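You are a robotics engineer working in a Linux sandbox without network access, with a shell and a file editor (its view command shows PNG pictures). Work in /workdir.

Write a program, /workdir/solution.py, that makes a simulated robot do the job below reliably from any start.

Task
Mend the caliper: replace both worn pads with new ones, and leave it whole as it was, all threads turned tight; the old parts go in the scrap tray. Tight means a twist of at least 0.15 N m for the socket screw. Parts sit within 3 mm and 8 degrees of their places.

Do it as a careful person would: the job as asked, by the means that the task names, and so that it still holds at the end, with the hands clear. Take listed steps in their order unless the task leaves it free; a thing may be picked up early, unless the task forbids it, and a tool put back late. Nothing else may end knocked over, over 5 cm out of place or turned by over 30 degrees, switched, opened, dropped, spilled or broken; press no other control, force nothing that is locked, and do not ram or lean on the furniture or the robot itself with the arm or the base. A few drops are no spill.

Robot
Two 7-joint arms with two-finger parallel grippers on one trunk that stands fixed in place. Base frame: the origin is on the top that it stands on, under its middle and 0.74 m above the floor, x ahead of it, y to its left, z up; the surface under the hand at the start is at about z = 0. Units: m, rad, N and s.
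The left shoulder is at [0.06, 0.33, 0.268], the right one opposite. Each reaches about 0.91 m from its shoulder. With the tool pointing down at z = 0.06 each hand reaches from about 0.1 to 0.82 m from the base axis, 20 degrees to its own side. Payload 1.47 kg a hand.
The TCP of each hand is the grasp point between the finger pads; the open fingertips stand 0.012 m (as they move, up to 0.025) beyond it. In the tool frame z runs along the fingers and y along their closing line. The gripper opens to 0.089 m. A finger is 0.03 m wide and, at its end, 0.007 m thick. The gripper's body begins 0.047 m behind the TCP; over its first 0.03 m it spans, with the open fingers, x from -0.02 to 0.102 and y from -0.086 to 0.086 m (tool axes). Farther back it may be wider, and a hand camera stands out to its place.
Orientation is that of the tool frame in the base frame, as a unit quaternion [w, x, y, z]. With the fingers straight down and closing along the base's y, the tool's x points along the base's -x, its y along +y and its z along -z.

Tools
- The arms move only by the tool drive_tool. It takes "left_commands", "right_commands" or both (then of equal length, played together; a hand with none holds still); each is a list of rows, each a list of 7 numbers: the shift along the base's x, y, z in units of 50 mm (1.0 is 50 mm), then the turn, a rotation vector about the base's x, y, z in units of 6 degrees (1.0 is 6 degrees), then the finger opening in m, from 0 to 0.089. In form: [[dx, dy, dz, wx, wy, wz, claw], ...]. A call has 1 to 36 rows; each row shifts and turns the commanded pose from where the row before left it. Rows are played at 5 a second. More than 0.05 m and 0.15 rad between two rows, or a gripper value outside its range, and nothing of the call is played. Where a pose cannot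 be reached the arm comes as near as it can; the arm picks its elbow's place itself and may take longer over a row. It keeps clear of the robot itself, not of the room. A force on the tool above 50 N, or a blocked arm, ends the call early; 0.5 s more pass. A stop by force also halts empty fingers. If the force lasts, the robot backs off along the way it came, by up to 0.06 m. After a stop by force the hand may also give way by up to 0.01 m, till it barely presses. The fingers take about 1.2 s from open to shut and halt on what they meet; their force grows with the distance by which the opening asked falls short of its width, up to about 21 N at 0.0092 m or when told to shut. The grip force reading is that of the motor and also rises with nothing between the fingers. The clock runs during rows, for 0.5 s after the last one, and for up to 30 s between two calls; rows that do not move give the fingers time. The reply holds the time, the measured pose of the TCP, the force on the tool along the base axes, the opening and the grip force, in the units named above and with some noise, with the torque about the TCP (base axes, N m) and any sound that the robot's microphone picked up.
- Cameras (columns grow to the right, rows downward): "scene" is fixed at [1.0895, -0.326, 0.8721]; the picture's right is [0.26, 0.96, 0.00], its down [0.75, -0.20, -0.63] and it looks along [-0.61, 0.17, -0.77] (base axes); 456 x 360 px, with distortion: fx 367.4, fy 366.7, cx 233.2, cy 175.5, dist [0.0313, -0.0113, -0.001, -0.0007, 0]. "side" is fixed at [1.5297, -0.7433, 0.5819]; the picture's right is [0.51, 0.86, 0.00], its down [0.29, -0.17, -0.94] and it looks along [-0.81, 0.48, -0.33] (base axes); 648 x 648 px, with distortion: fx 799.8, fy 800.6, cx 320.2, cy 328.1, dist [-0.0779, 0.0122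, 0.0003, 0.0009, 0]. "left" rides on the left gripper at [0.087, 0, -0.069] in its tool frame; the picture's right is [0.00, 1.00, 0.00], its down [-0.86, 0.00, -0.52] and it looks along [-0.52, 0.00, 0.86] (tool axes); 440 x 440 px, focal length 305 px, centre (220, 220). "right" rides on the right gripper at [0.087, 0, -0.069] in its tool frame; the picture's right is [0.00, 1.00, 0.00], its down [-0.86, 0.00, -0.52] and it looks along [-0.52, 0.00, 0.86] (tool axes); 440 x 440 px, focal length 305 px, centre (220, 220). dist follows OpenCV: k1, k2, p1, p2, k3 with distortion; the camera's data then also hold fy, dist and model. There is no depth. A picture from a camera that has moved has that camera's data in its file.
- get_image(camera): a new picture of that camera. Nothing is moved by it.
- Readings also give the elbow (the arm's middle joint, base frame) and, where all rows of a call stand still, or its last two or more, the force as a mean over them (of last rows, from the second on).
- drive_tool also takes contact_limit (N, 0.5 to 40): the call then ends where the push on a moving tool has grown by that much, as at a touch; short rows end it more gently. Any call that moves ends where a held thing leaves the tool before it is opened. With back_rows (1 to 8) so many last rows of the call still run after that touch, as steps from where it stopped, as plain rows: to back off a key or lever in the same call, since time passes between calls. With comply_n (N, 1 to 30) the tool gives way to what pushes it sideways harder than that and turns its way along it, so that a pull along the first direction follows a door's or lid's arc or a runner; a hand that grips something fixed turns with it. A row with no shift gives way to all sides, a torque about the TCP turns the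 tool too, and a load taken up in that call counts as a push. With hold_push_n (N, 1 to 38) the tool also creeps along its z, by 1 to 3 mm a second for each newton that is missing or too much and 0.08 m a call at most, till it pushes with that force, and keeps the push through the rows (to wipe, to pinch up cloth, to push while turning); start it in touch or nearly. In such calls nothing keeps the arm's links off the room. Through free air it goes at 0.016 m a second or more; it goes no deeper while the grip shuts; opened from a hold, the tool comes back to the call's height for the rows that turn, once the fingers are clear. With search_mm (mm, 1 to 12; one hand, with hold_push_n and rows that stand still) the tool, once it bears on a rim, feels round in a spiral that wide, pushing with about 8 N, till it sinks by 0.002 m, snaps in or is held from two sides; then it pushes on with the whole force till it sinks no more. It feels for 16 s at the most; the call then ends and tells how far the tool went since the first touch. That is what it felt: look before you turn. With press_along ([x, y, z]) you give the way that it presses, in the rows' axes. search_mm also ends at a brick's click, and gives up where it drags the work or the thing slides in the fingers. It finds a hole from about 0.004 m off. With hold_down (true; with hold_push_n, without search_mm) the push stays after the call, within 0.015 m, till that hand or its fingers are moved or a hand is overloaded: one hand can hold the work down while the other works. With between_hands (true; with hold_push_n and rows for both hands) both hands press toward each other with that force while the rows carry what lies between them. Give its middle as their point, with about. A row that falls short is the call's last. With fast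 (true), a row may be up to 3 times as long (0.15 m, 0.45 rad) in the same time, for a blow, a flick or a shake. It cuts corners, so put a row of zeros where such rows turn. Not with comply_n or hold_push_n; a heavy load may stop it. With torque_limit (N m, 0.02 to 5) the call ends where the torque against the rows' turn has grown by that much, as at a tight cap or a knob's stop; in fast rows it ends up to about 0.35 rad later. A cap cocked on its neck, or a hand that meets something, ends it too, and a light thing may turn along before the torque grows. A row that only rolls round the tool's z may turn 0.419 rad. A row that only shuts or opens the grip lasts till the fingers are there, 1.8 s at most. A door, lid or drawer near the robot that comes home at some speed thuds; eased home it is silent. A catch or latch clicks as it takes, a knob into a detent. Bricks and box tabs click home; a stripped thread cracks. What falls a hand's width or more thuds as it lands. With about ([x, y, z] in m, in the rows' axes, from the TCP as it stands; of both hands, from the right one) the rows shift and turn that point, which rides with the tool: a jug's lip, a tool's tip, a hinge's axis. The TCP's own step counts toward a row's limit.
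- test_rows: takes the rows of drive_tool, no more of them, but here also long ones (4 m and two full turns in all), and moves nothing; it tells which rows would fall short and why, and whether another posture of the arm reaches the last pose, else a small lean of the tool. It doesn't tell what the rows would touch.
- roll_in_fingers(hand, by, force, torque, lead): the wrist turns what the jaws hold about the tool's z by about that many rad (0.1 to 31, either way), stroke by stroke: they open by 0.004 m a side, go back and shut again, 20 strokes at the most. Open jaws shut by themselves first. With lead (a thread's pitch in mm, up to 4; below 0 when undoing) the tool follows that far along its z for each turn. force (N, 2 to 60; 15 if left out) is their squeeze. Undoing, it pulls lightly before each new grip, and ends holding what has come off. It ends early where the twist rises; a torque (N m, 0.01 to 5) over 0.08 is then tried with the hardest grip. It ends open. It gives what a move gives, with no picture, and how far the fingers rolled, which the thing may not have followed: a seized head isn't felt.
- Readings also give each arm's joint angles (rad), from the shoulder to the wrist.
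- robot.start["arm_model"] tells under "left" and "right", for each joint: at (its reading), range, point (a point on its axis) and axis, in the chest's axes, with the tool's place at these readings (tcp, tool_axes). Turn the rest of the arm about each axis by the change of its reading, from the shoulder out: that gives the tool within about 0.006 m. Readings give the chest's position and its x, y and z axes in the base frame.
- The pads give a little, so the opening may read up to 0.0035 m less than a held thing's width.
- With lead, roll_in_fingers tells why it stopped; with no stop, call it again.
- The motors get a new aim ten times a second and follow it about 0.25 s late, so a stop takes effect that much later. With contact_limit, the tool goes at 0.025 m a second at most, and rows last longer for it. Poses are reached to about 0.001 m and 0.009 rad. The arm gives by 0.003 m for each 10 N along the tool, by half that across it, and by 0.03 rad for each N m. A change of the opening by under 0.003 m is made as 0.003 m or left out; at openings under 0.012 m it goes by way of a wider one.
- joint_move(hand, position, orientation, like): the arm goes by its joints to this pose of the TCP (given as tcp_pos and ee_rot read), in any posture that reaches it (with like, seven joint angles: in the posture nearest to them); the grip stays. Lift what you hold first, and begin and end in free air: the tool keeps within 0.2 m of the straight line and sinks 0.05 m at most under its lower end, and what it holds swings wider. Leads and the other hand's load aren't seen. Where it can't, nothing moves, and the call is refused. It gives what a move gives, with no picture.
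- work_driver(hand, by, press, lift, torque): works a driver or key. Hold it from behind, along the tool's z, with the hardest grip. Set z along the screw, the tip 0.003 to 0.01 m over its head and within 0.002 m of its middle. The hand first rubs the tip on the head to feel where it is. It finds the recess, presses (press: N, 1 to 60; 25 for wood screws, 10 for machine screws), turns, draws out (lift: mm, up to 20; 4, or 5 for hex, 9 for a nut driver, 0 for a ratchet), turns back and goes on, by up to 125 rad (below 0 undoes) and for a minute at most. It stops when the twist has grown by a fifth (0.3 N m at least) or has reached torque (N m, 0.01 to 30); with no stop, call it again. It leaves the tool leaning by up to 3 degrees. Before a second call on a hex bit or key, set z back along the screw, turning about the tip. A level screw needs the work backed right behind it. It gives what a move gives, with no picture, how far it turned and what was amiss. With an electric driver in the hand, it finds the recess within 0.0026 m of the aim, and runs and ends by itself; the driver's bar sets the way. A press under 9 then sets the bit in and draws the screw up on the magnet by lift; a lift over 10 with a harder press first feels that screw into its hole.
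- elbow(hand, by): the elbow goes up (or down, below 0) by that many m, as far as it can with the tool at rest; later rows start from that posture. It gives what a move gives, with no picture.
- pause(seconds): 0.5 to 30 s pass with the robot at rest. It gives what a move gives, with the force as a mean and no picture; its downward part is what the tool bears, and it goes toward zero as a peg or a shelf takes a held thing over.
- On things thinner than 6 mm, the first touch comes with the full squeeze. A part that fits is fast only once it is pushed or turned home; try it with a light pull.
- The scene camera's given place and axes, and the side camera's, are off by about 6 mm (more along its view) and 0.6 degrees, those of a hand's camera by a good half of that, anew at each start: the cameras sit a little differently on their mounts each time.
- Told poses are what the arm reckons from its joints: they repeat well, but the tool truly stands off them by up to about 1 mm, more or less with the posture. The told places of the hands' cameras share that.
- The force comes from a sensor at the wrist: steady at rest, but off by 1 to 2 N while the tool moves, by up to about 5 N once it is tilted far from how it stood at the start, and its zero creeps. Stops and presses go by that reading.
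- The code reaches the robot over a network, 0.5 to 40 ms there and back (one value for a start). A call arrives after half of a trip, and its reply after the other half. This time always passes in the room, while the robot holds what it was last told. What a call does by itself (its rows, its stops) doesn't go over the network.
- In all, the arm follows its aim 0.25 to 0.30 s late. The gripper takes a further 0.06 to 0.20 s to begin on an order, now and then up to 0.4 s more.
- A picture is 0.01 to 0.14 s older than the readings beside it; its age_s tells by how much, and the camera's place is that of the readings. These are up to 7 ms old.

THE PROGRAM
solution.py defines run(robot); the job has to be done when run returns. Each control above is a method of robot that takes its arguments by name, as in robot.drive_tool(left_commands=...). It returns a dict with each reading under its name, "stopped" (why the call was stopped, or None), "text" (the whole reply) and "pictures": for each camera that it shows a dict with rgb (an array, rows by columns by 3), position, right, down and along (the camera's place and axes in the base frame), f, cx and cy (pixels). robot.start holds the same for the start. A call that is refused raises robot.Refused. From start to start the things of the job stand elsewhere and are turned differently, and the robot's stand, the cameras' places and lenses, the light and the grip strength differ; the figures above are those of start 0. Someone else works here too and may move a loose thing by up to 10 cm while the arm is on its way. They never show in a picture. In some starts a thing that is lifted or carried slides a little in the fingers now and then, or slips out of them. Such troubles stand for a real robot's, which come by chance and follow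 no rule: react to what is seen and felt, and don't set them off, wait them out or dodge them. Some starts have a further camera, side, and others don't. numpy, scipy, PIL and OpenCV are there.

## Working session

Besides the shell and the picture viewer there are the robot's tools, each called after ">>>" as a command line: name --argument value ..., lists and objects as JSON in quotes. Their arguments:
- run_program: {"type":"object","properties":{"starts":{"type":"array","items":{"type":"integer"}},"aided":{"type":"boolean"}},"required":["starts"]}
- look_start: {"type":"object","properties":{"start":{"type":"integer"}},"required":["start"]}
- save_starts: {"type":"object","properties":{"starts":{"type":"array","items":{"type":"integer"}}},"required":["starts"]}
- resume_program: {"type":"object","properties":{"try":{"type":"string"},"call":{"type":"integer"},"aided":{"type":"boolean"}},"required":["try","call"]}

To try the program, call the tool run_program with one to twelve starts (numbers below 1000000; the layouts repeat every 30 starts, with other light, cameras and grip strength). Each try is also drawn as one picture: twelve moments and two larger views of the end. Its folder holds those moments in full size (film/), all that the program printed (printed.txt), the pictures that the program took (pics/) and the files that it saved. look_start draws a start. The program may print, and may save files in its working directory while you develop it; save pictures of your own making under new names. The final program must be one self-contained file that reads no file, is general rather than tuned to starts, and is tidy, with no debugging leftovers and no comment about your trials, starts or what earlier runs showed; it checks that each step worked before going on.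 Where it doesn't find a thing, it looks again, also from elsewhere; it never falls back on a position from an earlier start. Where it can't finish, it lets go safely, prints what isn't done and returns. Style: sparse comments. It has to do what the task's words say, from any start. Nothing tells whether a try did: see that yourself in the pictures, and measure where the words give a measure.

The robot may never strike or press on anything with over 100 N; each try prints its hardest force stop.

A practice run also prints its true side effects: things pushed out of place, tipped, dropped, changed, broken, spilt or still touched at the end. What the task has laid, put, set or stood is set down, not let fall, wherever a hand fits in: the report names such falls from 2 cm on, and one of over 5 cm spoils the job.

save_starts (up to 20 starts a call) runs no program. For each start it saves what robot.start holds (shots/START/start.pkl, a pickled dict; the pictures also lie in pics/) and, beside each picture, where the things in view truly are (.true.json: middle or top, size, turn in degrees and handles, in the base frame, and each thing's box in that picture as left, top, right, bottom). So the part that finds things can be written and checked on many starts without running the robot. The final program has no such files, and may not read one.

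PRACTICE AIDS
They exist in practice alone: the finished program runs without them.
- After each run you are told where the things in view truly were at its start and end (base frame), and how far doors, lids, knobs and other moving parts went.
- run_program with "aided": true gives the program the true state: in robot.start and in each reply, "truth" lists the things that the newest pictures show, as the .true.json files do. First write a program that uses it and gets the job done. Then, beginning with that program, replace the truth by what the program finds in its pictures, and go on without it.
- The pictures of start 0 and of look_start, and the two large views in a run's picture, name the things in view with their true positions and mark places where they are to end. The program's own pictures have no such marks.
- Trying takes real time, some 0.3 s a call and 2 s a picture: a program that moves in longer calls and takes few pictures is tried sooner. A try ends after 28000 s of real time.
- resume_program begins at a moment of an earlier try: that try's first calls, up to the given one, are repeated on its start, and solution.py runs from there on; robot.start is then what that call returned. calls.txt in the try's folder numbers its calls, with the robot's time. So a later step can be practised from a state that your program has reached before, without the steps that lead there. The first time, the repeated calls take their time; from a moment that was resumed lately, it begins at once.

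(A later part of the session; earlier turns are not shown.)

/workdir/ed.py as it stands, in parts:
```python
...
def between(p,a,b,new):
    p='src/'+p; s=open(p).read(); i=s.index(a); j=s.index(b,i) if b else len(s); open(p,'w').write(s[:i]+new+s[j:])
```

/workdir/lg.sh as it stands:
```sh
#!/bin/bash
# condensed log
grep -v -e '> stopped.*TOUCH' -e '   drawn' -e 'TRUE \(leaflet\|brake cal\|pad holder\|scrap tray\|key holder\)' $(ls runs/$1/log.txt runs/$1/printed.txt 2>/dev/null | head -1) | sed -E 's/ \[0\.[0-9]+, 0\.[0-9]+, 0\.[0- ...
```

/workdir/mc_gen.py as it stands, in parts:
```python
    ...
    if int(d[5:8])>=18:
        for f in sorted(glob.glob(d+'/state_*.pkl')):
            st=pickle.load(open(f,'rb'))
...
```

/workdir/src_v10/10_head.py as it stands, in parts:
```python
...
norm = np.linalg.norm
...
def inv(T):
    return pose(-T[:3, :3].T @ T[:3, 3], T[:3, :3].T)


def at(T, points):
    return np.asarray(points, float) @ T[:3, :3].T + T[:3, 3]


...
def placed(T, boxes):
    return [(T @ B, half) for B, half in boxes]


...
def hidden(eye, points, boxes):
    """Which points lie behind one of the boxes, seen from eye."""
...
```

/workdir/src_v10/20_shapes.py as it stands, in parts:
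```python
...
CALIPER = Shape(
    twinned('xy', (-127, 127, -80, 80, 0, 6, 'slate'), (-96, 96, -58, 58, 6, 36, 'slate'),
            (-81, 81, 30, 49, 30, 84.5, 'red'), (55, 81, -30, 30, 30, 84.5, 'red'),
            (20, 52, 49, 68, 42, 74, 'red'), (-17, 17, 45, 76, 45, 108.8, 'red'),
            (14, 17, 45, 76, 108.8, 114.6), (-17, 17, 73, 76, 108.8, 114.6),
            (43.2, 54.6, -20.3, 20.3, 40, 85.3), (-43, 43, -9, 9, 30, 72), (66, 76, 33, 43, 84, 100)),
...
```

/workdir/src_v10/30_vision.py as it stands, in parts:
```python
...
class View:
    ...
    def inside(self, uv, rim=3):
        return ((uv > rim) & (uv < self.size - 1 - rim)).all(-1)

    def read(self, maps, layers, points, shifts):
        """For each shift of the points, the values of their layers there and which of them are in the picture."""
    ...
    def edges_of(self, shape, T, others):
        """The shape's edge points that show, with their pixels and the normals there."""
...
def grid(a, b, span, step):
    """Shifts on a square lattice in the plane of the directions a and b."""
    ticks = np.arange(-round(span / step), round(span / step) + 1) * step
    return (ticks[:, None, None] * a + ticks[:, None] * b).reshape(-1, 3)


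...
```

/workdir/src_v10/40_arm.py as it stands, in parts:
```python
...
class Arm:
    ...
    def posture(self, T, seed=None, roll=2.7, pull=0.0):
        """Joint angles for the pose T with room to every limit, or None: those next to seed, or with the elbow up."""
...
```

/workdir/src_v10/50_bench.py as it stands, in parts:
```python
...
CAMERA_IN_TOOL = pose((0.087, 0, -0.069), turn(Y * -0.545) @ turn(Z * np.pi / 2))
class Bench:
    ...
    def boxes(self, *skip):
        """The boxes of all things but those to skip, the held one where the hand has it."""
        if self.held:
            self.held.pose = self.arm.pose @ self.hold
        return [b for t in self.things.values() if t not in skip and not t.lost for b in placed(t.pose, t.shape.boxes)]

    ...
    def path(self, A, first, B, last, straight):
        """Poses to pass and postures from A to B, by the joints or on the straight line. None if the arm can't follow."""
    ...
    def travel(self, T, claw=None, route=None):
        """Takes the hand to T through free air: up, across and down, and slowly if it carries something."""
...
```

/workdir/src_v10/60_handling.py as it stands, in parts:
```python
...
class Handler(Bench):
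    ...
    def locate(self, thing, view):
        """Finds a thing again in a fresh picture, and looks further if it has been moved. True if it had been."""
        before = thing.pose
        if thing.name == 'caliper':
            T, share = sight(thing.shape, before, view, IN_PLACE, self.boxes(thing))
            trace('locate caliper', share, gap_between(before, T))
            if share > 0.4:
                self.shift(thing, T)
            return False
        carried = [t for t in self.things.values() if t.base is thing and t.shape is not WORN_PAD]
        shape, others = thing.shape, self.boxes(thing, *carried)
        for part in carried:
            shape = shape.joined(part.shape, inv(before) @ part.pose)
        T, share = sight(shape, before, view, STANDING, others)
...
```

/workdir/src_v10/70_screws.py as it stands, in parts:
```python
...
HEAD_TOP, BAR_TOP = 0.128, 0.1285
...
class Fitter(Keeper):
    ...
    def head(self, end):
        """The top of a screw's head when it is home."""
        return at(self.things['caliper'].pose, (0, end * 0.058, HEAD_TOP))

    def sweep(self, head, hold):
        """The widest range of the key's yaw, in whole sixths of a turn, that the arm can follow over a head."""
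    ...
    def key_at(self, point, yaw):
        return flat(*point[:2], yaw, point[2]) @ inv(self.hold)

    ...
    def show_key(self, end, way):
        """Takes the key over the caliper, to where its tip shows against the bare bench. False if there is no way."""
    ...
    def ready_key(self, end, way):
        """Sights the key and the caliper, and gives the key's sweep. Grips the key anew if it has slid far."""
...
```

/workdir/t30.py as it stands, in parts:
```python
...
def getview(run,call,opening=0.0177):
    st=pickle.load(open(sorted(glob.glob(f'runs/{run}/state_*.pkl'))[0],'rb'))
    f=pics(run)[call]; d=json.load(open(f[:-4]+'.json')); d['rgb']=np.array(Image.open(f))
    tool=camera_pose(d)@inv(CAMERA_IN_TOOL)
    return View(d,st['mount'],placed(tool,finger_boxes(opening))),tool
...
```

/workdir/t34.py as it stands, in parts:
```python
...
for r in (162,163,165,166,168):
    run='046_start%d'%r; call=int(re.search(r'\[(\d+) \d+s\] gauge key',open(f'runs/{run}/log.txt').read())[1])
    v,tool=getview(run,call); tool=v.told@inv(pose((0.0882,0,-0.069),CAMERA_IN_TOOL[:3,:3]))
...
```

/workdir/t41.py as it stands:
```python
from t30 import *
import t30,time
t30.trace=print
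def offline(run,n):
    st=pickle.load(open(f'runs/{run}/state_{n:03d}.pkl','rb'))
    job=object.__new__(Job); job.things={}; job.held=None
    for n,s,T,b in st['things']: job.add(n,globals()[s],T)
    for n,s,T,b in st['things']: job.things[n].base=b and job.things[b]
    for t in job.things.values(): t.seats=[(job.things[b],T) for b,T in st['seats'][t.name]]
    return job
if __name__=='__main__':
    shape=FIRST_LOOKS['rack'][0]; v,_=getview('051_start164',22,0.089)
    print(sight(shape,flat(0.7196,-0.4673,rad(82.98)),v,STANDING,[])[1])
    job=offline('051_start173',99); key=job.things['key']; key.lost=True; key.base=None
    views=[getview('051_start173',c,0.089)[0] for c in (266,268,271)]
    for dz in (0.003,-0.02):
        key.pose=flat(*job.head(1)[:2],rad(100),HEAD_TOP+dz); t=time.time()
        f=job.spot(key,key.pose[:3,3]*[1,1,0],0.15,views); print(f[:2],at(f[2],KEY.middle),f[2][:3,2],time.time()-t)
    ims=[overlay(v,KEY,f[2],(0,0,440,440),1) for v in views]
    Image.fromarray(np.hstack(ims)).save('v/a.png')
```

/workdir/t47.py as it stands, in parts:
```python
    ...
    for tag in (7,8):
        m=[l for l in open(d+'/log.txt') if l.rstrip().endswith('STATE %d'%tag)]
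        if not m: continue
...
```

View /workdir/v/a.png

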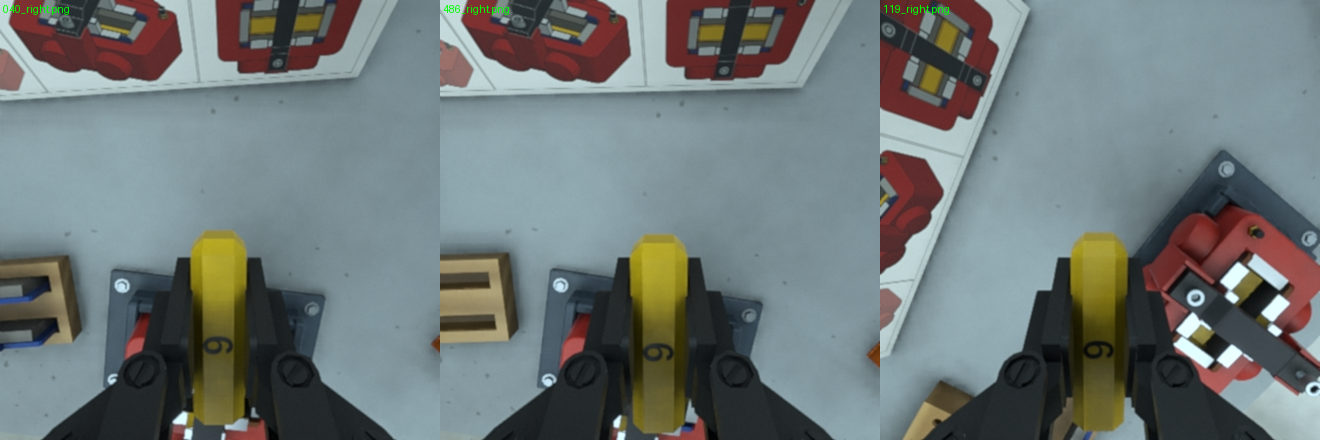

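```bash
cd /workdir && cat > t48.py <<'EOF'
from t41 import *
import os
for pre in ('065','070'):
  for d in sorted(glob.glob(f'runs/{pre}_*')):
    run=os.path.basename(d); n0=int(sorted(glob.glob(d+'/state_*.pkl'))[0][-7:-4]); job=offline(run,n0); c=job.things['caliper']; out=[]
    L=open(d+'/log.txt').read().splitlines()
    ks={int(l[1:].split()[0]) for l in L if 'gauge key' in l}&{int(l[1:].split()[0]) for l in L if 'locate caliper' in l}
    for n in sorted(ks):
        v,_=getview(run,n); p,uv,_=v.edges_of(CALIPER,c.pose,job.boxes(c)); out.append(int(v.inside(uv).sum()))
    print(run,sorted(out))
EOF
python3 t48.py
```

```text
065_start199 [162, 164, 176, 177, 177, 191, 191, 194, 194, 194, 194]
065_start200 [165, 167, 176, 178, 179, 179, 189, 189]
065_start201 [132, 133, 133, 155, 167, 180, 182]
065_start202 [127, 127, 131, 131, 162, 166, 167, 175]
065_start203 [153, 153, 157, 160, 181, 181, 182, 185]
065_start204 [120, 139, 144, 147, 170, 176, 177, 179, 183, 184, 186, 195]
065_start205 [153, 157, 163, 166, 189, 191, 192, 194]
065_start206 [130, 136, 156, 161, 164, 166, 178, 180]
065_start207 [147, 150, 150, 151, 151, 157, 158, 161, 164, 179, 187, 189, 189, 190, 190, 190, 190, 192, 194, 194, 197]
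065_start208 [132, 133, 161, 163, 172, 172, 179, 180]
065_start209 [93, 94, 171, 187, 188, 192, 198, 198, 199, 200, 201, 201, 202, 214, 215, 218, 218, 218, 218, 218, 223, 224]
065_start210 [158, 161, 161, 167, 170, 172, 190, 191, 192, 193, 193]
070_start211 [117, 118, 126, 126, 130, 148, 155, 156, 158, 159, 162, 166, 168]
070_start212 [120, 154, 158, 158, 166, 173, 173, 173, 175, 175, 177]
070_start213 [113, 181, 184, 184, 187, 187, 197, 197, 200, 202, 204, 209]
070_start214 [103, 105, 108, 111, 167, 168, 169, 171]
070_start215 [8, 8, 25, 26, 105, 107, 191, 193]
070_start216 [106, 112, 142, 154, 181, 185, 188, 191]
070_start217 [144, 148, 150, 159, 162, 170, 172, 185, 191, 193, 194, 196]
070_start218 [122, 177, 177, 193, 199, 201, 208, 209]
070_start219 [133, 147, 150, 162, 181, 195, 195, 201, 201, 211, 213, 213]
070_start220 [137, 141, 173, 186, 190, 202, 205, 206, 213]
070_start221 [117, 118, 124, 126, 171, 197, 198, 198, 199, 203, 203, 207]
070_start222 [125, 126, 135, 152, 155, 187, 190, 190, 192, 192, 194, 199, 206]
```

```bash
cd /workdir && cat > p39.py <<'EOF'
from ed import sub, between
between('70_screws.py', "    def show_key(self, end, way):", "    def ready_key(", '''    def show_key(self, end, way):
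        """Takes the key to where the caliper is in sight and the tip shows against the bench. False if it can't."""
        arm, caliper = self.arm, self.things['caliper']
        over_bar = at(caliper.pose, (0, end * 0.026, BAR_TOP + 0.03))
        inward = (self.things['leaflet'].pose - caliper.pose)[:3, 3] * [1, 1, 0]
        spots = at(caliper.pose, sorted(grid(X, Y, 0.12, 0.02), key=norm) + Z * (BAR_TOP + 0.022))
        spots += inward / norm(inward) * 0.04
        marks = at(caliper.pose, CALIPER.edges[::8, :3])
        for yaw in np.linspace(*self.sweep(self.head(end), self.hold)[::way], 20):
            for spot in spots if arm.posture(self.key_at(over_bar, yaw), roll=2.75) is not None else ():
                T = self.key_at(spot, yaw)
                eye, rays = at(T, CAMERA_IN_TOOL[:3, 3]), at(inv(T @ CAMERA_IN_TOOL), marks)
                behind = eye + (spot - eye) * eye[2] / (eye - spot)[2] + grid(X, Y, 0.02, 0.02)
                bare = not hidden(eye, behind, placed(caliper.pose, CALIPER.boxes)).any()
                seen = (np.abs(rays[:, 0]) < 0.7 * rays[:, 2]) & (rays[:, 1] < 0.1 * rays[:, 2] + np.abs(rays[:, 0]))
                route = bare and seen.mean() > 0.3 and self.route(T, arm.opening)
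                if route:
                    self.travel(T, route=route)
                    return True
        return False

''')
EOF
python3 p39.py && cat > t49.py <<'EOF'
from t41 import *
import os
for pre in ('065_start209','070_start21[45]','070_start211'):
  for d in sorted(glob.glob(f'runs/{pre}*')):
    run=os.path.basename(d); n0=int(sorted(glob.glob(d+'/state_*.pkl'))[0][-7:-4]); job=offline(run,n0); c=job.things['caliper']; out=[]
    L=open(d+'/log.txt').read().splitlines()
    ks={int(l[1:].split()[0]) for l in L if 'gauge key' in l}&{int(l[1:].split()[0]) for l in L if 'locate caliper' in l}
    for n in sorted(ks):
        v,T=getview(run,n); p,uv,_=v.edges_of(CALIPER,c.pose,job.boxes(c))
        rays=at(inv(T@CAMERA_IN_TOOL),at(c.pose,CALIPER.edges[::8,:3]))
        seen = (np.abs(rays[:, 0]) < 0.7 * rays[:, 2]) & (rays[:, 1] < 0.1 * rays[:, 2] + np.abs(rays[:, 0]))
        out.append((int(v.inside(uv).sum()),round(float(seen.mean()),2)))
    print(run,sorted(out))
EOF
python3 t49.py
```

```text
065_start209 [(93, 0.83), (94, 0.83), (171, 0.89), (187, 0.89), (188, 0.94), (192, 0.91), (198, 0.97), (198, 0.97), (199, 0.97), (200, 0.97), (201, 0.97), (201, 0.97), (202, 0.97), (214, 1.0), (215, 1.0), (218, 1.0), (218, 1.0), (218, 1.0), (218, 1.0), (218, 1.0), (223, 1.0), (224, 1.0)]
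070_start214 [(103, 0.74), (105, 0.8), (108, 0.74), (111, 0.83), (167, 0.97), (168, 0.97), (169, 0.94), (171, 0.97)]
070_start215 [(8, 0.0), (8, 0.0), (25, 0.26), (26, 0.26), (105, 0.74), (107, 0.74), (191, 0.86), (193, 0.86)]
070_start211 [(117, 1.0), (118, 0.94), (126, 0.83), (126, 0.83), (130, 0.83), (148, 0.97), (155, 1.0), (156, 0.97), (158, 0.97), (159, 1.0), (162, 1.0), (166, 1.0), (168, 1.0)]
```

```bash
cd /workdir && sed -i 's/seen.mean() > 0.3 and/seen.mean() > 0.5 and/' src/70_screws.py && python3 build.py e4.py
```

```text
2052 lines
```

>>> run_program --starts '[223,224,225,226,227,228,229,230,231,232,239,245]'

```text
start 223: the program ran to its end; ended at 870 s after 451 calls; force stops 0; side effects: none; picture: runs/071_start223/film.png
truly, at the start (base frame, m): new brake pad middle [0.462, 0.578, 0.04], turned -105.0 degrees; pad spring middle [0.266, 0.441, 0.099], turned -135.0 degrees; new brake pad middle [0.51, 0.566, 0.04], turned -105.0 degrees; pad spring middle [0.3, 0.407, 0.099], turned -135.0 degrees; retaining bar middle [0.283, 0.424, 0.119], turned -135.0 degrees; socket screw middle [0.242, 0.465, 0.114], turned -135.0 degrees; socket screw middle [0.324, 0.383, 0.114], turned -135.0 degrees; worn pad middle [0.267, 0.44, 0.072], turned -135.0 degrees; worn pad middle [0.299, 0.408, 0.072], turned 45.0 degrees; scrap tray top [0.156, 0.123, 0.004], turned -143.0 degrees; leaflet middle [0.59, 0.193, 0.133], turned -127.0 degrees; scrap tray middle [0.156, 0.123, 0.015], turned -143.0 degrees
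truly, at the end (base frame, m): new brake pad middle [0.269, 0.438, 0.072], turned -135.0 degrees; pad spring middle [0.266, 0.441, 0.099], turned -135.0 degrees; new brake pad middle [0.296, 0.411, 0.072], turned 45.0 degrees; pad spring middle [0.3, 0.407, 0.099], turned -135.0 degrees; retaining bar middle [0.283, 0.424, 0.119], turned -135.0 degrees; socket screw middle [0.241, 0.465, 0.114], turned 41.0 degrees; socket screw middle [0.323, 0.383, 0.114], turned 16.0 degrees; worn pad middle [0.121, 0.096, 0.009], turned 127.0 degrees; worn pad middle [0.182, 0.141, 0.009], turned -53.0 degrees; scrap tray top [0.156, 0.123, 0.004], turned -143.0 degrees; hex key middle [0.651, 0.564, 0.054], turned -42.0 degrees; key holder middle [0.627, 0.535, 0.018], turned -133.0 degrees; pad holder middle [0.484, 0.573, 0.013], turned -105.0 degrees; leaflet middle [0.59, 0.193, 0.133], turned -127.0 degrees; brake caliper middle [0.282, 0.424, 0.072], turned -135.0 degrees
ALL DONE

start 224: the program ran to its end; ended at 1345 s after 734 calls; force stops 0; side effects: none; picture: runs/071_start224/film.png
truly, at the start (base frame, m): new brake pad middle [0.748, -0.471, 0.04], turned 83.0 degrees; pad spring middle [0.724, -0.2, 0.099], turned 90.0 degrees; new brake pad middle [0.699, -0.465, 0.04], turned 83.0 degrees; pad spring middle [0.676, -0.2, 0.099], turned 90.0 degrees; retaining bar middle [0.7, -0.2, 0.119], turned 90.0 degrees; socket screw middle [0.758, -0.2, 0.114], turned 90.0 degrees; socket screw middle [0.642, -0.2, 0.114], turned 90.0 degrees; worn pad middle [0.722, -0.2, 0.072], turned 90.0 degrees; worn pad middle [0.678, -0.2, 0.072], turned -90.0 degrees; scrap tray top [0.673, 0.07, 0.004], turned 83.0 degrees; leaflet middle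 [0.42, -0.195, 0.133], turned 90.0 degrees; hex key middle [0.582, -0.505, 0.054], turned -166.0 degrees; scrap tray middle [0.673, 0.07, 0.015], turned 83.0 degrees; key holder middle [0.573, -0.471, 0.018], turned 104.0 degrees; brake caliper middle [0.7, -0.2, 0.072], turned 90.0 degrees
truly, at the end (base frame, m): new brake pad middle [0.748, -0.471, 0.04], turned 83.0 degrees; pad spring middle [0.724, -0.2, 0.099], turned 90.0 degrees; new brake pad middle [0.699, -0.465, 0.04], turned 83.0 degrees; pad spring middle [0.676, -0.2, 0.099], turned 90.0 degrees; retaining bar middle [0.7, -0.2, 0.119], turned 90.0 degrees; socket screw middle [0.758, -0.2, 0.122], turned 0.0 degrees; socket screw middle [0.642, -0.2, 0.114], turned 90.0 degrees; worn pad middle [0.722, -0.2, 0.072], turned 90.0 degrees; worn pad middle [0.678, -0.2, 0.072], turned -90.0 degrees; scrap tray top [0.673, 0.07, 0.004], turned 83.0 degrees; brake caliper middle [0.7, -0.2, 0.072], turned 90.0 degrees; pad holder middle [0.725, -0.468, 0.013], turned 83.0 degrees; hex key middle [0.667, -0.576, 0.021], turned 159.0 degrees; key holder middle [0.536, -0.482, 0.018], turned 96.0 degrees; leaflet middle [0.42, -0.195, 0.133], turned 90.0 degrees
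[209 408s] TROUBLE the key is not in its place
[289 555s] TROUBLE the key is lost
[645 1195s] TROUBLE the key is not where it was
[731 1342s] TROUBLE the key is lost
^^
  File "solution.py", line 1585, in recover
    self.restore(part)
    ~~~~~~~~~~~~^^^^^^
  File "solution.py", line 1571, in restore
    self.hunt(part)
    ~~~~~~~~~^^^^^^
  File "solution.py", line 1553, in hunt
    raise Trouble(f'the {part.name} is lost')
<run_path>.Trouble: the key is lost

start 225: the program ran to its end; ended at 1034 s after 550 calls; force stops 0; side effects: none; picture: runs/071_start225/film.png
truly, at the start (base frame, m): new brake pad middle [0.466, -0.072, 0.04], turned 39.0 degrees; pad spring middle [0.583, 0.125, 0.099], turned 45.0 degrees; new brake pad middle [0.436, -0.034, 0.04], turned 39.0 degrees; pad spring middle [0.549, 0.159, 0.099], turned 45.0 degrees; retaining bar middle [0.566, 0.142, 0.119], turned 45.0 degrees; socket screw middle [0.607, 0.101, 0.114], turned 45.0 degrees; socket screw middle [0.525, 0.183, 0.114], turned 45.0 degrees; worn pad middle [0.581, 0.126, 0.072], turned 45.0 degrees; worn pad middle [0.55, 0.157, 0.072], turned -135.0 degrees; scrap tray top [0.782, 0.37, 0.004], turned 22.0 degrees; leaflet middle [0.411, 0.437, 0.133], turned 27.0 degrees; brake caliper middle [0.566, 0.142, 0.072], turned 45.0 degrees; hex key middle [0.257, 0.056, 0.054], turned 156.0 degrees; key holder middle [0.271, 0.088, 0.018], turned 66.0 degrees; pad holder middle [0.452, -0.054, 0.013], turned 39.0 degrees
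truly, at the end (base frame, m): new brake pad middle [0.58, 0.128, 0.072], turned 45.0 degrees; pad spring middle [0.583, 0.125, 0.099], turned 45.0 degrees; new brake pad middle [0.552, 0.155, 0.072], turned -135.0 degrees; pad spring middle [0.549, 0.158, 0.099], turned 45.0 degrees; retaining bar middle [0.567, 0.141, 0.119], turned 45.0 degrees; socket screw middle [0.607, 0.1, 0.114], turned -85.0 degrees; worn pad middle [0.796, 0.336, 0.009], turned 22.0 degrees; worn pad middle [0.771, 0.397, 0.009], turned -158.0 degrees; scrap tray top [0.782, 0.37, 0.004], turned 22.0 degrees; hex key middle [0.256, 0.059, 0.054], turned 156.0 degrees; key holder middle [0.271, 0.09, 0.018], turned 66.0 degrees; pad holder middle [0.451, -0.053, 0.013], turned 39.0 degrees; brake caliper middle [0.566, 0.141, 0.072], turned 45.0 degrees; leaflet middle [0.41, 0.438, 0.133], turned 27.0 degrees
ALL DONE

start 226: the program ran to its end; ended at 1269 s after 677 calls; force stops 0; side effects: none; picture: runs/071_start226/film.png
truly, at the start (base frame, m): new brake pad middle [0.275, -0.014, 0.04], turned 42.0 degrees; pad spring middle [0.512, 0.195, 0.099], turned 45.0 degrees; new brake pad middle [0.242, 0.022, 0.04], turned 42.0 degrees; pad spring middle [0.478, 0.229, 0.099], turned 45.0 degrees; retaining bar middle [0.495, 0.212, 0.119], turned 45.0 degrees; socket screw middle [0.536, 0.171, 0.114], turned 45.0 degrees; socket screw middle [0.454, 0.253, 0.114], turned 45.0 degrees; worn pad middle [0.511, 0.196, 0.072], turned 45.0 degrees; worn pad middle [0.479, 0.228, 0.072], turned -135.0 degrees; scrap tray top [0.635, 0.504, 0.004], turned 79.0 degrees; leaflet middle [0.305, 0.529, 0.133], turned 40.0 degrees; brake caliper middle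 [0.495, 0.212, 0.072], turned 45.0 degrees; pad holder middle [0.26, 0.003, 0.013], turned 42.0 degrees; hex key middle [0.186, 0.172, 0.054], turned 171.0 degrees; key holder middle [0.191, 0.207, 0.018], turned 81.0 degrees
truly, at the end (base frame, m): new brake pad middle [0.508, 0.198, 0.072], turned 45.0 degrees; pad spring middle [0.512, 0.194, 0.099], turned 45.0 degrees; new brake pad middle [0.481, 0.226, 0.072], turned -135.0 degrees; pad spring middle [0.478, 0.229, 0.099], turned 44.0 degrees; retaining bar middle [0.496, 0.212, 0.119], turned 45.0 degrees; socket screw middle [0.536, 0.171, 0.114], turned -90.0 degrees; socket screw middle [0.454, 0.253, 0.114], turned -122.0 degrees; worn pad middle [0.629, 0.471, 0.009], turned 170.0 degrees; worn pad middle [0.645, 0.551, 0.009], turned -11.0 degrees; scrap tray top [0.635, 0.504, 0.004], turned 79.0 degrees; hex key middle [0.188, 0.174, 0.054], turned -9.0 degrees; key holder middle [0.192, 0.209, 0.018], turned 81.0 degrees; pad holder middle [0.259, 0.004, 0.013], turned 42.0 degrees; brake caliper middle [0.495, 0.212, 0.072], turned 45.0 degrees; leaflet middle [0.305, 0.529, 0.133], turned 40.0 degrees
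[258 476s] TROUBLE the new pad 2 has slipped out of the fingers
[367 636s] TROUBLE the key has slipped out of the fingers
ALL DONE

start 227: the program ran to its end; ended at 969 s after 520 calls; force stops 0; side effects: none; picture: runs/071_start227/film.png
truly, at the start (base frame, m): new brake pad middle [0.261, -0.02, 0.04], turned 32.0 degrees; pad spring middle [0.512, 0.195, 0.099], turned 45.0 degrees; new brake pad middle [0.235, 0.022, 0.04], turned 32.0 degrees; pad spring middle [0.478, 0.229, 0.099], turned 45.0 degrees; retaining bar middle [0.495, 0.212, 0.119], turned 45.0 degrees; socket screw middle [0.536, 0.171, 0.114], turned 45.0 degrees; socket screw middle [0.454, 0.253, 0.114], turned 45.0 degrees; worn pad middle [0.511, 0.196, 0.072], turned 45.0 degrees; worn pad middle [0.479, 0.228, 0.072], turned -135.0 degrees; scrap tray top [0.604, 0.467, 0.004], turned 46.0 degrees; leaflet middle [0.311, 0.539, 0.133], turned 60.0 degrees; brake caliper middle [0.495, 0.212, 0.072], turned 45.0 degrees; pad holder middle [0.249, 0.0, 0.013], turned 32.0 degrees; hex key middle [0.146, 0.091, 0.054], turned 136.0 degrees; scrap tray middle [0.604, 0.467, 0.015], turned 46.0 degrees; key holder middle [0.17, 0.116, 0.018], turned 46.0 degrees
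truly, at the end (base frame, m): new brake pad middle [0.509, 0.199, 0.072], turned 45.0 degrees; pad spring middle [0.512, 0.195, 0.099], turned 44.0 degrees; new brake pad middle [0.481, 0.226, 0.072], turned -135.0 degrees; pad spring middle [0.477, 0.229, 0.099], turned 45.0 degrees; retaining bar middle [0.495, 0.211, 0.119], turned 45.0 degrees; socket screw middle [0.536, 0.171, 0.114], turned -148.0 degrees; socket screw middle [0.454, 0.253, 0.114], turned 58.0 degrees; worn pad middle [0.578, 0.492, 0.009], turned -134.0 degrees; worn pad middle [0.635, 0.437, 0.009], turned -133.0 degrees; scrap tray top [0.604, 0.467, 0.004], turned 46.0 degrees; hex key middle [0.145, 0.093, 0.054], turned 135.0 degrees; key holder middle [0.17, 0.118, 0.018], turned 45.0 degrees; pad holder middle [0.249, 0.0, 0.013], turned 32.0 degrees; brake caliper middle [0.495, 0.212, 0.072], turned 45.0 degrees
[240 462s] TROUBLE the worn pad 2 has slipped out of the fingers
ALL DONE

start 228: the program ran to its end; ended at 912 s after 481 calls; force stops 0; side effects: none; picture: runs/071_start228/film.png
truly, at the start (base frame, m): new brake pad middle [0.778, -0.368, 0.04], turned 122.0 degrees; pad spring middle [0.512, -0.195, 0.099], turned 135.0 degrees; new brake pad middle [0.737, -0.394, 0.04], turned 122.0 degrees; pad spring middle [0.478, -0.229, 0.099], turned 135.0 degrees; retaining bar middle [0.495, -0.212, 0.119], turned 135.0 degrees; socket screw middle [0.536, -0.171, 0.114], turned 135.0 degrees; socket screw middle [0.454, -0.253, 0.114], turned 135.0 degrees; worn pad middle [0.511, -0.196, 0.072], turned 135.0 degrees; worn pad middle [0.479, -0.228, 0.072], turned -45.0 degrees; scrap tray top [0.227, -0.066, 0.004], turned 164.0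 degrees; leaflet middle [0.299, -0.537, 0.133], turned 121.0 degrees; brake caliper middle [0.495, -0.212, 0.072], turned 135.0 degrees; scrap tray middle [0.227, -0.066, 0.015], turned 164.0 degrees; hex key middle [0.712, -0.56, 0.054], turned -113.0 degrees; key holder middle [0.68, -0.546, 0.018], turned 157.0 degrees
truly, at the end (base frame, m): new brake pad middle [0.509, -0.198, 0.072], turned 135.0 degrees; pad spring middle [0.512, -0.195, 0.099], turned 135.0 degrees; new brake pad middle [0.482, -0.225, 0.072], turned -45.0 degrees; pad spring middle [0.479, -0.229, 0.099], turned 135.0 degrees; retaining bar middle [0.495, -0.211, 0.119], turned 135.0 degrees; socket screw middle [0.536, -0.171, 0.114], turned 90.0 degrees; socket screw middle [0.454, -0.253, 0.114], turned -32.0 degrees; worn pad middle [0.263, -0.078, 0.009], turned 74.0 degrees; worn pad middle [0.188, -0.054, 0.009], turned 75.0 degrees; scrap tray top [0.227, -0.066, 0.004], turned 164.0 degrees; hex key middle [0.712, -0.558, 0.054], turned -114.0 degrees; key holder middle [0.68, -0.545, 0.018], turned 157.0 degrees; pad holder middle [0.757, -0.381, 0.013], turned 123.0 degrees; leaflet middle [0.299, -0.537, 0.133], turned 121.0 degrees; brake caliper middle [0.495, -0.212, 0.072], turned 135.0 degrees
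ALL DONE

start 229: the program ran to its end; ended at 1068 s after 567 calls; force stops 0; side effects: none; picture: runs/071_start229/film.png
truly, at the start (base frame, m): new brake pad middle [0.767, -0.364, 0.04], turned 155.0 degrees; pad spring middle [0.583, -0.124, 0.099], turned 135.0 degrees; new brake pad middle [0.746, -0.409, 0.04], turned 155.0 degrees; pad spring middle [0.549, -0.158, 0.099], turned 135.0 degrees; retaining bar middle [0.566, -0.141, 0.119], turned 135.0 degrees; socket screw middle [0.607, -0.1, 0.114], turned 135.0 degrees; socket screw middle [0.525, -0.182, 0.114], turned 135.0 degrees; worn pad middle [0.582, -0.125, 0.072], turned 135.0 degrees; worn pad middle [0.55, -0.157, 0.072], turned -45.0 degrees; scrap tray top [0.309, 0.028, 0.004], turned 113.0 degrees; leaflet middle [0.344, -0.472, 0.133], turned 137.0 degrees; scrap tray middle [0.309, 0.028, 0.015], turned 113.0 degrees; brake caliper middle [0.566, -0.141, 0.072], turned 135.0 degrees; hex key middle [0.592, -0.47, 0.054], turned -133.0 degrees; key holder middle [0.566, -0.446, 0.018], turned 137.0 degrees
truly, at the end (base frame, m): new brake pad middle [0.58, -0.128, 0.072], turned 135.0 degrees; pad spring middle [0.582, -0.125, 0.099], turned 135.0 degrees; new brake pad middle [0.552, -0.155, 0.072], turned -45.0 degrees; pad spring middle [0.549, -0.158, 0.099], turned 135.0 degrees; retaining bar middle [0.566, -0.141, 0.119], turned 135.0 degrees; socket screw middle [0.607, -0.1, 0.114], turned -32.0 degrees; socket screw middle [0.525, -0.182, 0.114], turned -37.0 degrees; worn pad middle [0.324, -0.008, 0.009], turned 23.0 degrees; worn pad middle [0.291, 0.071, 0.009], turned 25.0 degrees; scrap tray top [0.309, 0.028, 0.004], turned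 113.0 degrees; hex key middle [0.593, -0.468, 0.054], turned -133.0 degrees; key holder middle [0.566, -0.446, 0.018], turned 137.0 degrees; leaflet middle [0.344, -0.472, 0.133], turned 137.0 degrees; pad holder middle [0.757, -0.385, 0.013], turned 155.0 degrees; brake caliper middle [0.566, -0.141, 0.072], turned 135.0 degrees
[203 402s] TROUBLE the spring 2 has slipped out of the fingers
[276 530s] TROUBLE the worn pad 2 has slipped out of the fingers
ALL DONE

start 230: the program ran to its end; ended at 865 s after 461 calls; force stops 0; side effects: none; picture: runs/071_start230/film.png
truly, at the start (base frame, m): new brake pad middle [0.455, -0.083, 0.04], turned 47.0 degrees; pad spring middle [0.583, 0.125, 0.099], turned 45.0 degrees; new brake pad middle [0.419, -0.05, 0.04], turned 47.0 degrees; pad spring middle [0.549, 0.159, 0.099], turned 45.0 degrees; retaining bar middle [0.566, 0.142, 0.119], turned 45.0 degrees; socket screw middle [0.607, 0.101, 0.114], turned 45.0 degrees; socket screw middle [0.525, 0.183, 0.114], turned 45.0 degrees; worn pad middle [0.581, 0.126, 0.072], turned 45.0 degrees; worn pad middle [0.55, 0.157, 0.072], turned -135.0 degrees; scrap tray top [0.733, 0.486, 0.004], turned 55.0 degrees; hex key middle [0.275, 0.038, 0.054], turned 109.0 degrees; pad holder middle [0.439, -0.068, 0.013], turned 47.0 degrees; key holder middle [0.308, 0.05, 0.018], turned 19.0 degrees; leaflet middle [0.34, 0.467, 0.133], turned 38.0 degrees; brake caliper middle [0.566, 0.142, 0.072], turned 45.0 degrees
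truly, at the end (base frame, m): new brake pad middle [0.579, 0.127, 0.072], turned 45.0 degrees; pad spring middle [0.582, 0.124, 0.099], turned 45.0 degrees; new brake pad middle [0.553, 0.155, 0.072], turned -135.0 degrees; pad spring middle [0.55, 0.159, 0.099], turned 45.0 degrees; retaining bar middle [0.567, 0.141, 0.119], turned 45.0 degrees; socket screw middle [0.607, 0.1, 0.114], turned -141.0 degrees; socket screw middle [0.525, 0.182, 0.114], turned -136.0 degrees; worn pad middle [0.755, 0.517, 0.009], turned 145.0 degrees; worn pad middle [0.717, 0.463, 0.009], turned -35.0 degrees; scrap tray top [0.733, 0.486, 0.004], turned 55.0 degrees; hex key middle [0.275, 0.039, 0.054], turned 109.0 degrees; key holder middle [0.308, 0.05, 0.018], turned 19.0 degrees; pad holder middle [0.438, -0.067, 0.013], turned 47.0 degrees; brake caliper middle [0.566, 0.141, 0.072], turned 45.0 degrees
ALL DONE

start 231: the program ran to its end; ended at 933 s after 472 calls; force stops 0; side effects: none; picture: runs/071_start231/film.png
truly, at the start (base frame, m): new brake pad middle [0.473, 0.677, 0.04], turned -137.0 degrees; pad spring middle [0.266, 0.441, 0.099], turned -135.0 degrees; new brake pad middle [0.506, 0.641, 0.04], turned -137.0 degrees; pad spring middle [0.3, 0.407, 0.099], turned -135.0 degrees; retaining bar middle [0.283, 0.424, 0.119], turned -135.0 degrees; socket screw middle [0.242, 0.465, 0.114], turned -135.0 degrees; socket screw middle [0.324, 0.383, 0.114], turned -135.0 degrees; worn pad middle [0.267, 0.44, 0.072], turned -135.0 degrees; worn pad middle [0.299, 0.408, 0.072], turned 45.0 degrees; scrap tray top [0.146, 0.1, 0.004], turned -143.0 degrees; brake caliper middle [0.283, 0.424, 0.072], turned -135.0 degrees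; leaflet middle [0.594, 0.187, 0.133], turned -131.0 degrees; scrap tray middle [0.146, 0.1, 0.015], turned -143.0 degrees; hex key middle [0.561, 0.562, 0.054], turned -15.0 degrees; key holder middle [0.552, 0.528, 0.018], turned -105.0 degrees
truly, at the end (base frame, m): new brake pad middle [0.297, 0.41, 0.072], turned 45.0 degrees; pad spring middle [0.266, 0.441, 0.099], turned -136.0 degrees; new brake pad middle [0.269, 0.437, 0.072], turned -135.0 degrees; pad spring middle [0.3, 0.407, 0.099], turned -135.0 degrees; retaining bar middle [0.283, 0.424, 0.119], turned -135.0 degrees; socket screw middle [0.242, 0.465, 0.114], turned -130.0 degrees; socket screw middle [0.324, 0.383, 0.114], turned 95.0 degrees; worn pad middle [0.169, 0.118, 0.009], turned 126.0 degrees; worn pad middle [0.115, 0.078, 0.009], turned -53.0 degrees; scrap tray top [0.146, 0.1, 0.004], turned -143.0 degrees; hex key middle [0.562, 0.562, 0.054], turned -15.0 degrees; key holder middle [0.551, 0.527, 0.018], turned -105.0 degrees; pad holder middle [0.488, 0.66, 0.013], turned -137.0 degrees; brake caliper middle [0.283, 0.424, 0.072], turned -135.0 degrees; leaflet middle [0.594, 0.187, 0.133], turned -131.0 degrees
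ALL DONE

start 232: the program ran to its end; ended at 1034 s after 530 calls; force stops 0; side effects: none; picture: runs/071_start232/film.png
truly, at the start (base frame, m): new brake pad middle [0.063, -0.182, 0.04], turned -38.0 degrees; pad spring middle [0.266, -0.441, 0.099], turned -45.0 degrees; new brake pad middle [0.093, -0.143, 0.04], turned -38.0 degrees; pad spring middle [0.3, -0.407, 0.099], turned -45.0 degrees; retaining bar middle [0.283, -0.424, 0.119], turned -45.0 degrees; socket screw middle [0.242, -0.465, 0.114], turned -45.0 degrees; socket screw middle [0.324, -0.383, 0.114], turned -45.0 degrees; worn pad middle [0.267, -0.44, 0.072], turned -45.0 degrees; worn pad middle [0.299, -0.408, 0.072], turned 135.0 degrees; scrap tray top [0.59, -0.604, 0.004], turned -11.0 degrees; hex key middle [0.138, -0.045, 0.054], turned 74.0 degrees; leaflet middle [0.531, -0.115, 0.133], turned -35.0 degrees; key holder middle [0.171, -0.054, 0.018], turned -16.0 degrees
truly, at the end (base frame, m): new brake pad middle [0.269, -0.438, 0.072], turned -45.0 degrees; pad spring middle [0.267, -0.441, 0.099], turned -45.0 degrees; new brake pad middle [0.297, -0.411, 0.072], turned 135.0 degrees; pad spring middle [0.301, -0.408, 0.099], turned -46.0 degrees; retaining bar middle [0.284, -0.424, 0.119], turned -45.0 degrees; socket screw middle [0.242, -0.465, 0.114], turned 1.0 degrees; socket screw middle [0.324, -0.383, 0.114], turned -65.0 degrees; worn pad middle [0.56, -0.599, 0.009], turned -101.0 degrees; worn pad middle [0.625, -0.611, 0.009], turned 79.0 degrees; scrap tray top [0.59, -0.604, 0.004], turned -11.0 degrees; hex key middle [0.136, -0.045, 0.054], turned 75.0 degrees; key holder middle [0.171, -0.056, 0.018], turned -15.0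 degrees; pad holder middle [0.076, -0.164, 0.013], turned -38.0 degrees; leaflet middle [0.531, -0.115, 0.133], turned -35.0 degrees; brake caliper middle [0.283, -0.424, 0.072], turned -45.0 degrees
ALL DONE

start 239: the program ran to its end; ended at 1569 s after 794 calls; force stops 0; side effects: none; picture: runs/071_start239/film.png
truly, at the start (base frame, m): new brake pad middle [0.7, -0.548, 0.04], turned 53.0 degrees; pad spring middle [0.724, -0.2, 0.099], turned 90.0 degrees; new brake pad middle [0.661, -0.519, 0.04], turned 53.0 degrees; pad spring middle [0.676, -0.2, 0.099], turned 90.0 degrees; retaining bar middle [0.7, -0.2, 0.119], turned 90.0 degrees; socket screw middle [0.758, -0.2, 0.114], turned 90.0 degrees; socket screw middle [0.642, -0.2, 0.114], turned 90.0 degrees; worn pad middle [0.722, -0.2, 0.072], turned 90.0 degrees; worn pad middle [0.678, -0.2, 0.072], turned -90.0 degrees; scrap tray top [0.675, 0.083, 0.004], turned 96.0 degrees; leaflet middle [0.424, -0.192, 0.133], turned 86.0 degrees; hex key middle [0.47, -0.541, 0.054], turned 177.0 degrees; key holder middle [0.472, -0.506, 0.018], turned 87.0 degrees; scrap tray middle [0.675, 0.083, 0.015], turned 96.0 degrees; brake caliper middle [0.7, -0.2, 0.072], turned 90.0 degrees; pad holder middle [0.682, -0.535, 0.013], turned 53.0 degrees
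truly, at the end (base frame, m): new brake pad middle [0.719, -0.199, 0.072], turned 90.0 degrees; pad spring middle [0.723, -0.2, 0.099], turned 90.0 degrees; new brake pad middle [0.681, -0.2, 0.072], turned -90.0 degrees; pad spring middle [0.676, -0.199, 0.099], turned 90.0 degrees; retaining bar middle [0.7, -0.201, 0.119], turned 90.0 degrees; socket screw middle [0.758, -0.2, 0.122], turned -41.0 degrees; socket screw middle [0.642, -0.2, 0.122], turned -169.0 degrees; worn pad middle [0.672, 0.119, 0.009], turned -175.0 degrees; worn pad middle [0.678, 0.053, 0.009], turned 5.0 degrees; scrap tray top [0.675, 0.083, 0.004], turned 96.0 degrees; brake caliper middle [0.7, -0.2, 0.072], turned 90.0 degrees; hex key middle [0.469, -0.533, 0.054], turned 177.0 degrees; leaflet middle [0.424, -0.192, 0.133], turned 86.0 degrees; pad holder middle [0.681, -0.534, 0.013], turned 53.0 degrees; key holder middle [0.471, -0.502, 0.018], turned 86.0 degrees
[506 1012s] TROUBLE the key has slipped out of the fingers
[563 1119s] TROUBLE the key is lost
^^
  File "solution.py", line 1585, in recover
    self.restore(part)
    ~~~~~~~~~~~~^^^^^^
  File "solution.py", line 1571, in restore
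    self.hunt(part)
    ~~~~~~~~~^^^^^^
  File "solution.py", line 1553, in hunt
    raise Trouble(f'the {part.name} is lost')
<run_path>.Trouble: the key is lost

start 245: the program ran to its end; ended at 1470 s after 771 calls; force stops 0; side effects: none; picture: runs/071_start245/film.png
truly, at the start (base frame, m): new brake pad middle [0.722, -0.304, 0.04], turned 147.0 degrees; pad spring middle [0.583, -0.124, 0.099], turned 135.0 degrees; new brake pad middle [0.695, -0.345, 0.04], turned 147.0 degrees; pad spring middle [0.549, -0.158, 0.099], turned 135.0 degrees; retaining bar middle [0.566, -0.141, 0.119], turned 135.0 degrees; socket screw middle [0.607, -0.1, 0.114], turned 135.0 degrees; socket screw middle [0.525, -0.182, 0.114], turned 135.0 degrees; worn pad middle [0.582, -0.125, 0.072], turned 135.0 degrees; worn pad middle [0.55, -0.157, 0.072], turned -45.0 degrees; scrap tray top [0.25, 0.083, 0.004], turned 106.0 degrees; leaflet middle [0.387, -0.485, 0.133], turned 146.0 degrees; scrap tray middle [0.25, 0.083, 0.015], turned 106.0 degrees; brake caliper middle [0.566, -0.141, 0.072], turned 135.0 degrees
truly, at the end (base frame, m): new brake pad middle [0.579, -0.127, 0.072], turned 135.0 degrees; pad spring middle [0.583, -0.124, 0.099], turned 136.0 degrees; new brake pad middle [0.552, -0.155, 0.072], turned -45.0 degrees; pad spring middle [0.549, -0.158, 0.099], turned 134.0 degrees; retaining bar middle [0.567, -0.141, 0.119], turned 135.0 degrees; socket screw middle [0.607, -0.1, 0.114], turned 148.0 degrees; socket screw middle [0.525, -0.182, 0.114], turned 97.0 degrees; worn pad middle [0.284, 0.095, 0.009], turned -75.0 degrees; worn pad middle [0.316, -0.067, 0.005], turned 97.0 degrees; scrap tray top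 [0.25, 0.083, 0.004], turned 106.0 degrees; hex key middle [0.752, -0.511, 0.054], turned 51.0 degrees; key holder middle [0.722, -0.489, 0.018], turned 142.0 degrees; pad holder middle [0.708, -0.323, 0.013], turned 147.0 degrees; leaflet middle [0.387, -0.485, 0.133], turned 146.0 degrees
[166 389s] TROUBLE the key has slipped out of the fingers
[275 555s] TROUBLE the key is not in its place
[298 588s] TROUBLE the key has slipped out of the fingers
[475 935s] TROUBLE the worn pad 2 has slipped out of the fingers
ALL DONE
```

```bash
cd /workdir && ./lg.sh 071_start245 200 | awk -F'[][ ]' '$2>=455 && $2<=530' | grep -v -e 'travel F' -e settle | head -40; echo; ./lg.sh 071_start239 200 | awk -F'[][ ]' '$2>=492 && $2<=565' | grep -v -e 'travel F' -e settle | head -40
```

```text
[457 900s] travel True 16
[460 908s] gauge worn pad 1 0.7789 [ 1.4 0.6 -2.4 3.5 -52.8 -2.2] 0.03
[460 908s] SLID
[460 908s] locate tray 0.8413 [ 0. 0.5 -0.4 -0.5 -0.8 0.5]
[462 914s] lowered worn pad 1 -0.0026 None [0.8 0. 1.7] [-0.4 0.6 -2.6 -1.4 7.7 -2.1]
[466 918s] locate tray 0.8667 [ 0.3 -0.2 0.2 0.2 -0.3 1.1]
[466 918s] in tray 0.7638
[466 918s] STATE 7
[466 918s] ===== 7 scrap worn pad 2
[466 918s] take worn pad 2 0.03 [ 0. 0. -1.] [0.1847 0.0638 0.0067]
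[468 922s] locate caliper 0.8881 [-0.1 0. 0. 0.3 0.2 -0.7]
[468 922s] inspect worn pad 2 0.7636 [-0.4 -0.1 0. -6.5 8.7 -3. ]
[471 927s] gripped 0.03 [ 0.1 -0.3 -0.1 1.3 1.6 2.7] [-0.14 -0.57 0.11]
[474 931s] travel True 16
[475 935s] <drive_tool> stopped in row 20 (right hand): the held thing left the tool; the comm
[475 935s] TROUBLE the worn pad 2 has slipped out of the fingers
[483 947s] spot worn pad 2 [(0.0, 0.0), (0.1, 0.02), (0.46, 0.41), (0.35, 0.28), (1.32, 0.83), (1.32, 0.83), (1.32, 0.83), (1.46, 0.85), (0.51, 0.66)]
[489 960s] spot worn pad 2 [(0.0, 0.0), (0.09, 0.01), (0.3, 0.18), (0.23, 0.18), (0.35, 0.16), (0.3, 0.15), (0.26, 0.32), (0.27, 0.26), (1.35, 0.72), (0.36, 0.55)]
[489 960s] hunt worn pad 2 1.3472 0.7173 None [0.2787 0.0911 0.0085] [[0.28, -0.96, -0.0], [-0.01, -0.0, -1.0], [0.96, 0.28, -0.01]]
[489 960s] take worn pad 2 0.052 [ 0. 1. -0.] [0.2499 0.083 0.0198]
[492 971s] locate tray 0.8 [ 0. 0.3 0.1 1. -0.4 -1.2]
[492 971s] inspect worn pad 2 0.7075 [ 0. 0.4 0.2 2.1 -14. -1.3]
[494 972s] locate tray 0.8148 [-1.2 2.4 -0.1 0.4 0.7 -0.5]
[494 972s] inspect worn pad 2 0.7586 [ 1.1 -3.1 -0.1 -0.9 9.2 2.6]
[496 976s] gripped 0.0521 [ 0.3 0.1 0.2 -0.5 -0. -3.9] [-0.1 -0.38 0.49]
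[498 979s] travel True 16
[500 982s] gauge worn pad 2 0.7727 [-0.1 0.1 -0.4 1.6 -7.2 -0.8] 0.0521
[500 982s] locate tray 0.7059 [ 0.2 -0.3 0. -0. -0. 3.3]
[506 992s] lowered worn pad 2 -0.0046 None [-0.4 -0.7 -2.9] [ 0.6 0.7 -4.6 -1.6 1.2 -3.5]
[510 997s] locate tray 0.8824 [ 1. -2.7 0. -0.1 -0.2 -4.2]
[510 997s] in tray 0.7154
[510 997s] STATE 8
[510 997s] ===== 8 fit new pad 1
[510 997s] take new pad 1 0.03 [ 0. 0. -1.] [ 0.5832 -0.1237 0.0381]
[513 1002s] locate rack 0.8671 [-0. -0.6 0.1 0.7 -0.2 1. ]
[513 1002s] inspect new pad 1 0.9043 [ 0. 0.2 -0. 4.3 -0.5 -0.3]
[515 1003s] locate rack 0.8049 [ 0.3 0.3 0.8 -0.5 -0.5 -1. ]
[515 1003s] inspect new pad 1 0.8738 [ 0.2 0.2 -0.2 5.5 -5. 0. ]
[517 1006s] gripped 0.03 [ 0.1 0. 0.8 -2.6 0.6 -5.6] [-0.11 -0.5 0.17]
[519 1010s] travel True 16

[493 994s] lowered bar -0.0012 Tc [ 0.6 0.1 -1.6] [ 0.5 -0.3 -1.2 0.3 -10.1 -2.6]
[496 997s] locate caliper 0.8745 [ 0.1 -0.3 0.2 -0.2 -0.7 -1.1]
[496 997s] inspect bar 0.75 [-0.1 0.3 -0. 7. 6.6 2.4]
[496 997s] fitted bar [ 0.4 -0. -0. 7.4 -3.6 -0.3]
[496 997s] STATE 13
[496 997s] ===== 13 tighten screw 1
[496 997s] take key 0.018 [-0.34 0. -0.94] [ 0.4678 -0.5356 0.0073]
[499 1004s] locate holder 0.7608 [-0.4 0.2 0.2 -2.4 -2.4 0.4]
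[499 1004s] inspect key 0.72 [-0.9 0.6 0. 5. -2.6 5.7]
[501 1004s] locate holder 0.799 [-0. -0.2 -0. 0.7 -1.5 -0.2]
[501 1004s] inspect key 0.8261 [ 0.2 1.1 -0.1 12.5 -2.8 1.7]
[504 1009s] gripped 0.018 [ 0.1 -0.3 0.3 1.9 -1.4 5. ] [-0.75 -0.86 1.11]
[506 1012s] <drive_tool> stopped in row 2 (right hand): the held thing left the tool; the comma
[506 1012s] TROUBLE the key has slipped out of the fingers
[514 1024s] spot key [(0.0, 0.0), (0.87, 0.32), (0.87, 0.32), (0.5, 0.28), (0.74, 0.42), (0.83, 0.41)]
[514 1024s] survey holder 0.0 0.0 [ -109.5 -109.5 0. -0. -0. -1256.6]
[514 1024s] spot key [(0.0, 0.0), (0.05, 0.0), (0.05, 0.0), (0.0, 0.0), (0.0, 0.0)]
[514 1024s] hunt key 0.05 0.0 holder [ 0.465 -0.5362 0.054 ] [[0.07, 1.0, 0.01], [-1.0, 0.07, 0.0], [0.0, -0.01, 1.0]]
[520 1038s] spot key [(0.0, 0.0), (1.05, 0.49), (1.05, 0.49), (0.43, 0.29), (0.22, 0.14)]
[520 1038s] survey holder 0.0 0.0 [ -109.5 -109.5 0. -0. -0. -1256.6]
[520 1038s] spot key [(0.0, 0.0), (0.05, 0.0), (0.05, 0.0), (0.0, 0.0), (0.0, 0.0)]
[520 1038s] hunt key 0.05 0.0 holder [ 0.465 -0.5362 0.054 ] [[0.07, 1.0, 0.01], [-1.0, 0.07, 0.0], [0.0, -0.01, 1.0]]
[526 1048s] spot key [(0.0, 0.0), (1.04, 0.47), (1.04, 0.47), (0.25, 0.17), (0.23, 0.31), (0.16, 0.11), (0.35, 0.41), (0.37, 0.39)]
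[526 1048s] survey holder 0.0 0.0 [ -109.5 -109.5 0. -0. -0. -1256.6]
[526 1048s] spot key [(0.0, 0.0), (0.05, 0.0), (0.05, 0.0), (0.0, 0.0), (0.0, 0.0), (-0.2, 0.0)]
[526 1048s] hunt key 0.05 0.0 holder [ 0.465 -0.5362 0.054 ] [[0.07, 1.0, 0.01], [-1.0, 0.07, 0.0], [0.0, -0.01, 1.0]]
[532 1061s] spot key [(0.0, 0.0), (1.01, 0.38), (1.01, 0.38), (0.48, 0.25), (0.43, 0.29), (0.16, 0.25)]
[532 1061s] survey holder 0.0 0.0 [ -109.5 -109.5 0. -0. -0. -1256.6]
[532 1061s] spot key [(0.0, 0.0), (0.05, 0.0), (0.05, 0.0), (0.0, 0.0), (0.0, 0.0)]
[532 1061s] hunt key 0.05 0.0 holder [ 0.465 -0.5362 0.054 ] [[0.07, 1.0, 0.01], [-1.0, 0.07, 0.0], [0.0, -0.01, 1.0]]
[538 1072s] spot key [(0.0, 0.0), (1.02, 0.45), (1.02, 0.45), (0.28, 0.19), (0.29, 0.35), (0.16, 0.2), (0.45, 0.43)]
[538 1072s] survey holder 0.0 0.0 [ -109.5 -109.5 0. -0. -0. -1256.6]
[538 1072s] spot key [(0.0, 0.0), (0.05, 0.0), (0.05, 0.0), (0.0, 0.0), (0.0, 0.0)]
[538 1072s] hunt key 0.05 0.0 holder [ 0.465 -0.5362 0.054 ] [[0.07, 1.0, 0.01], [-1.0, 0.07, 0.0], [0.0, -0.01, 1.0]]
[544 1084s] spot key [(0.0, 0.0), (0.35, 0.25), (0.5, 0.32)]
[550 1095s] spot key [(0.0, 0.0), (0.52, 0.36), (0.52, 0.37)]
[557 1109s] spot key [(0.0, 0.0), (0.26, 0.18), (0.12, 0.24), (0.22, 0.29)]
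[563 1119s] spot key [(0.0, 0.0), (0.32, 0.24)]
[563 1119s] TROUBLE the key is lost
```

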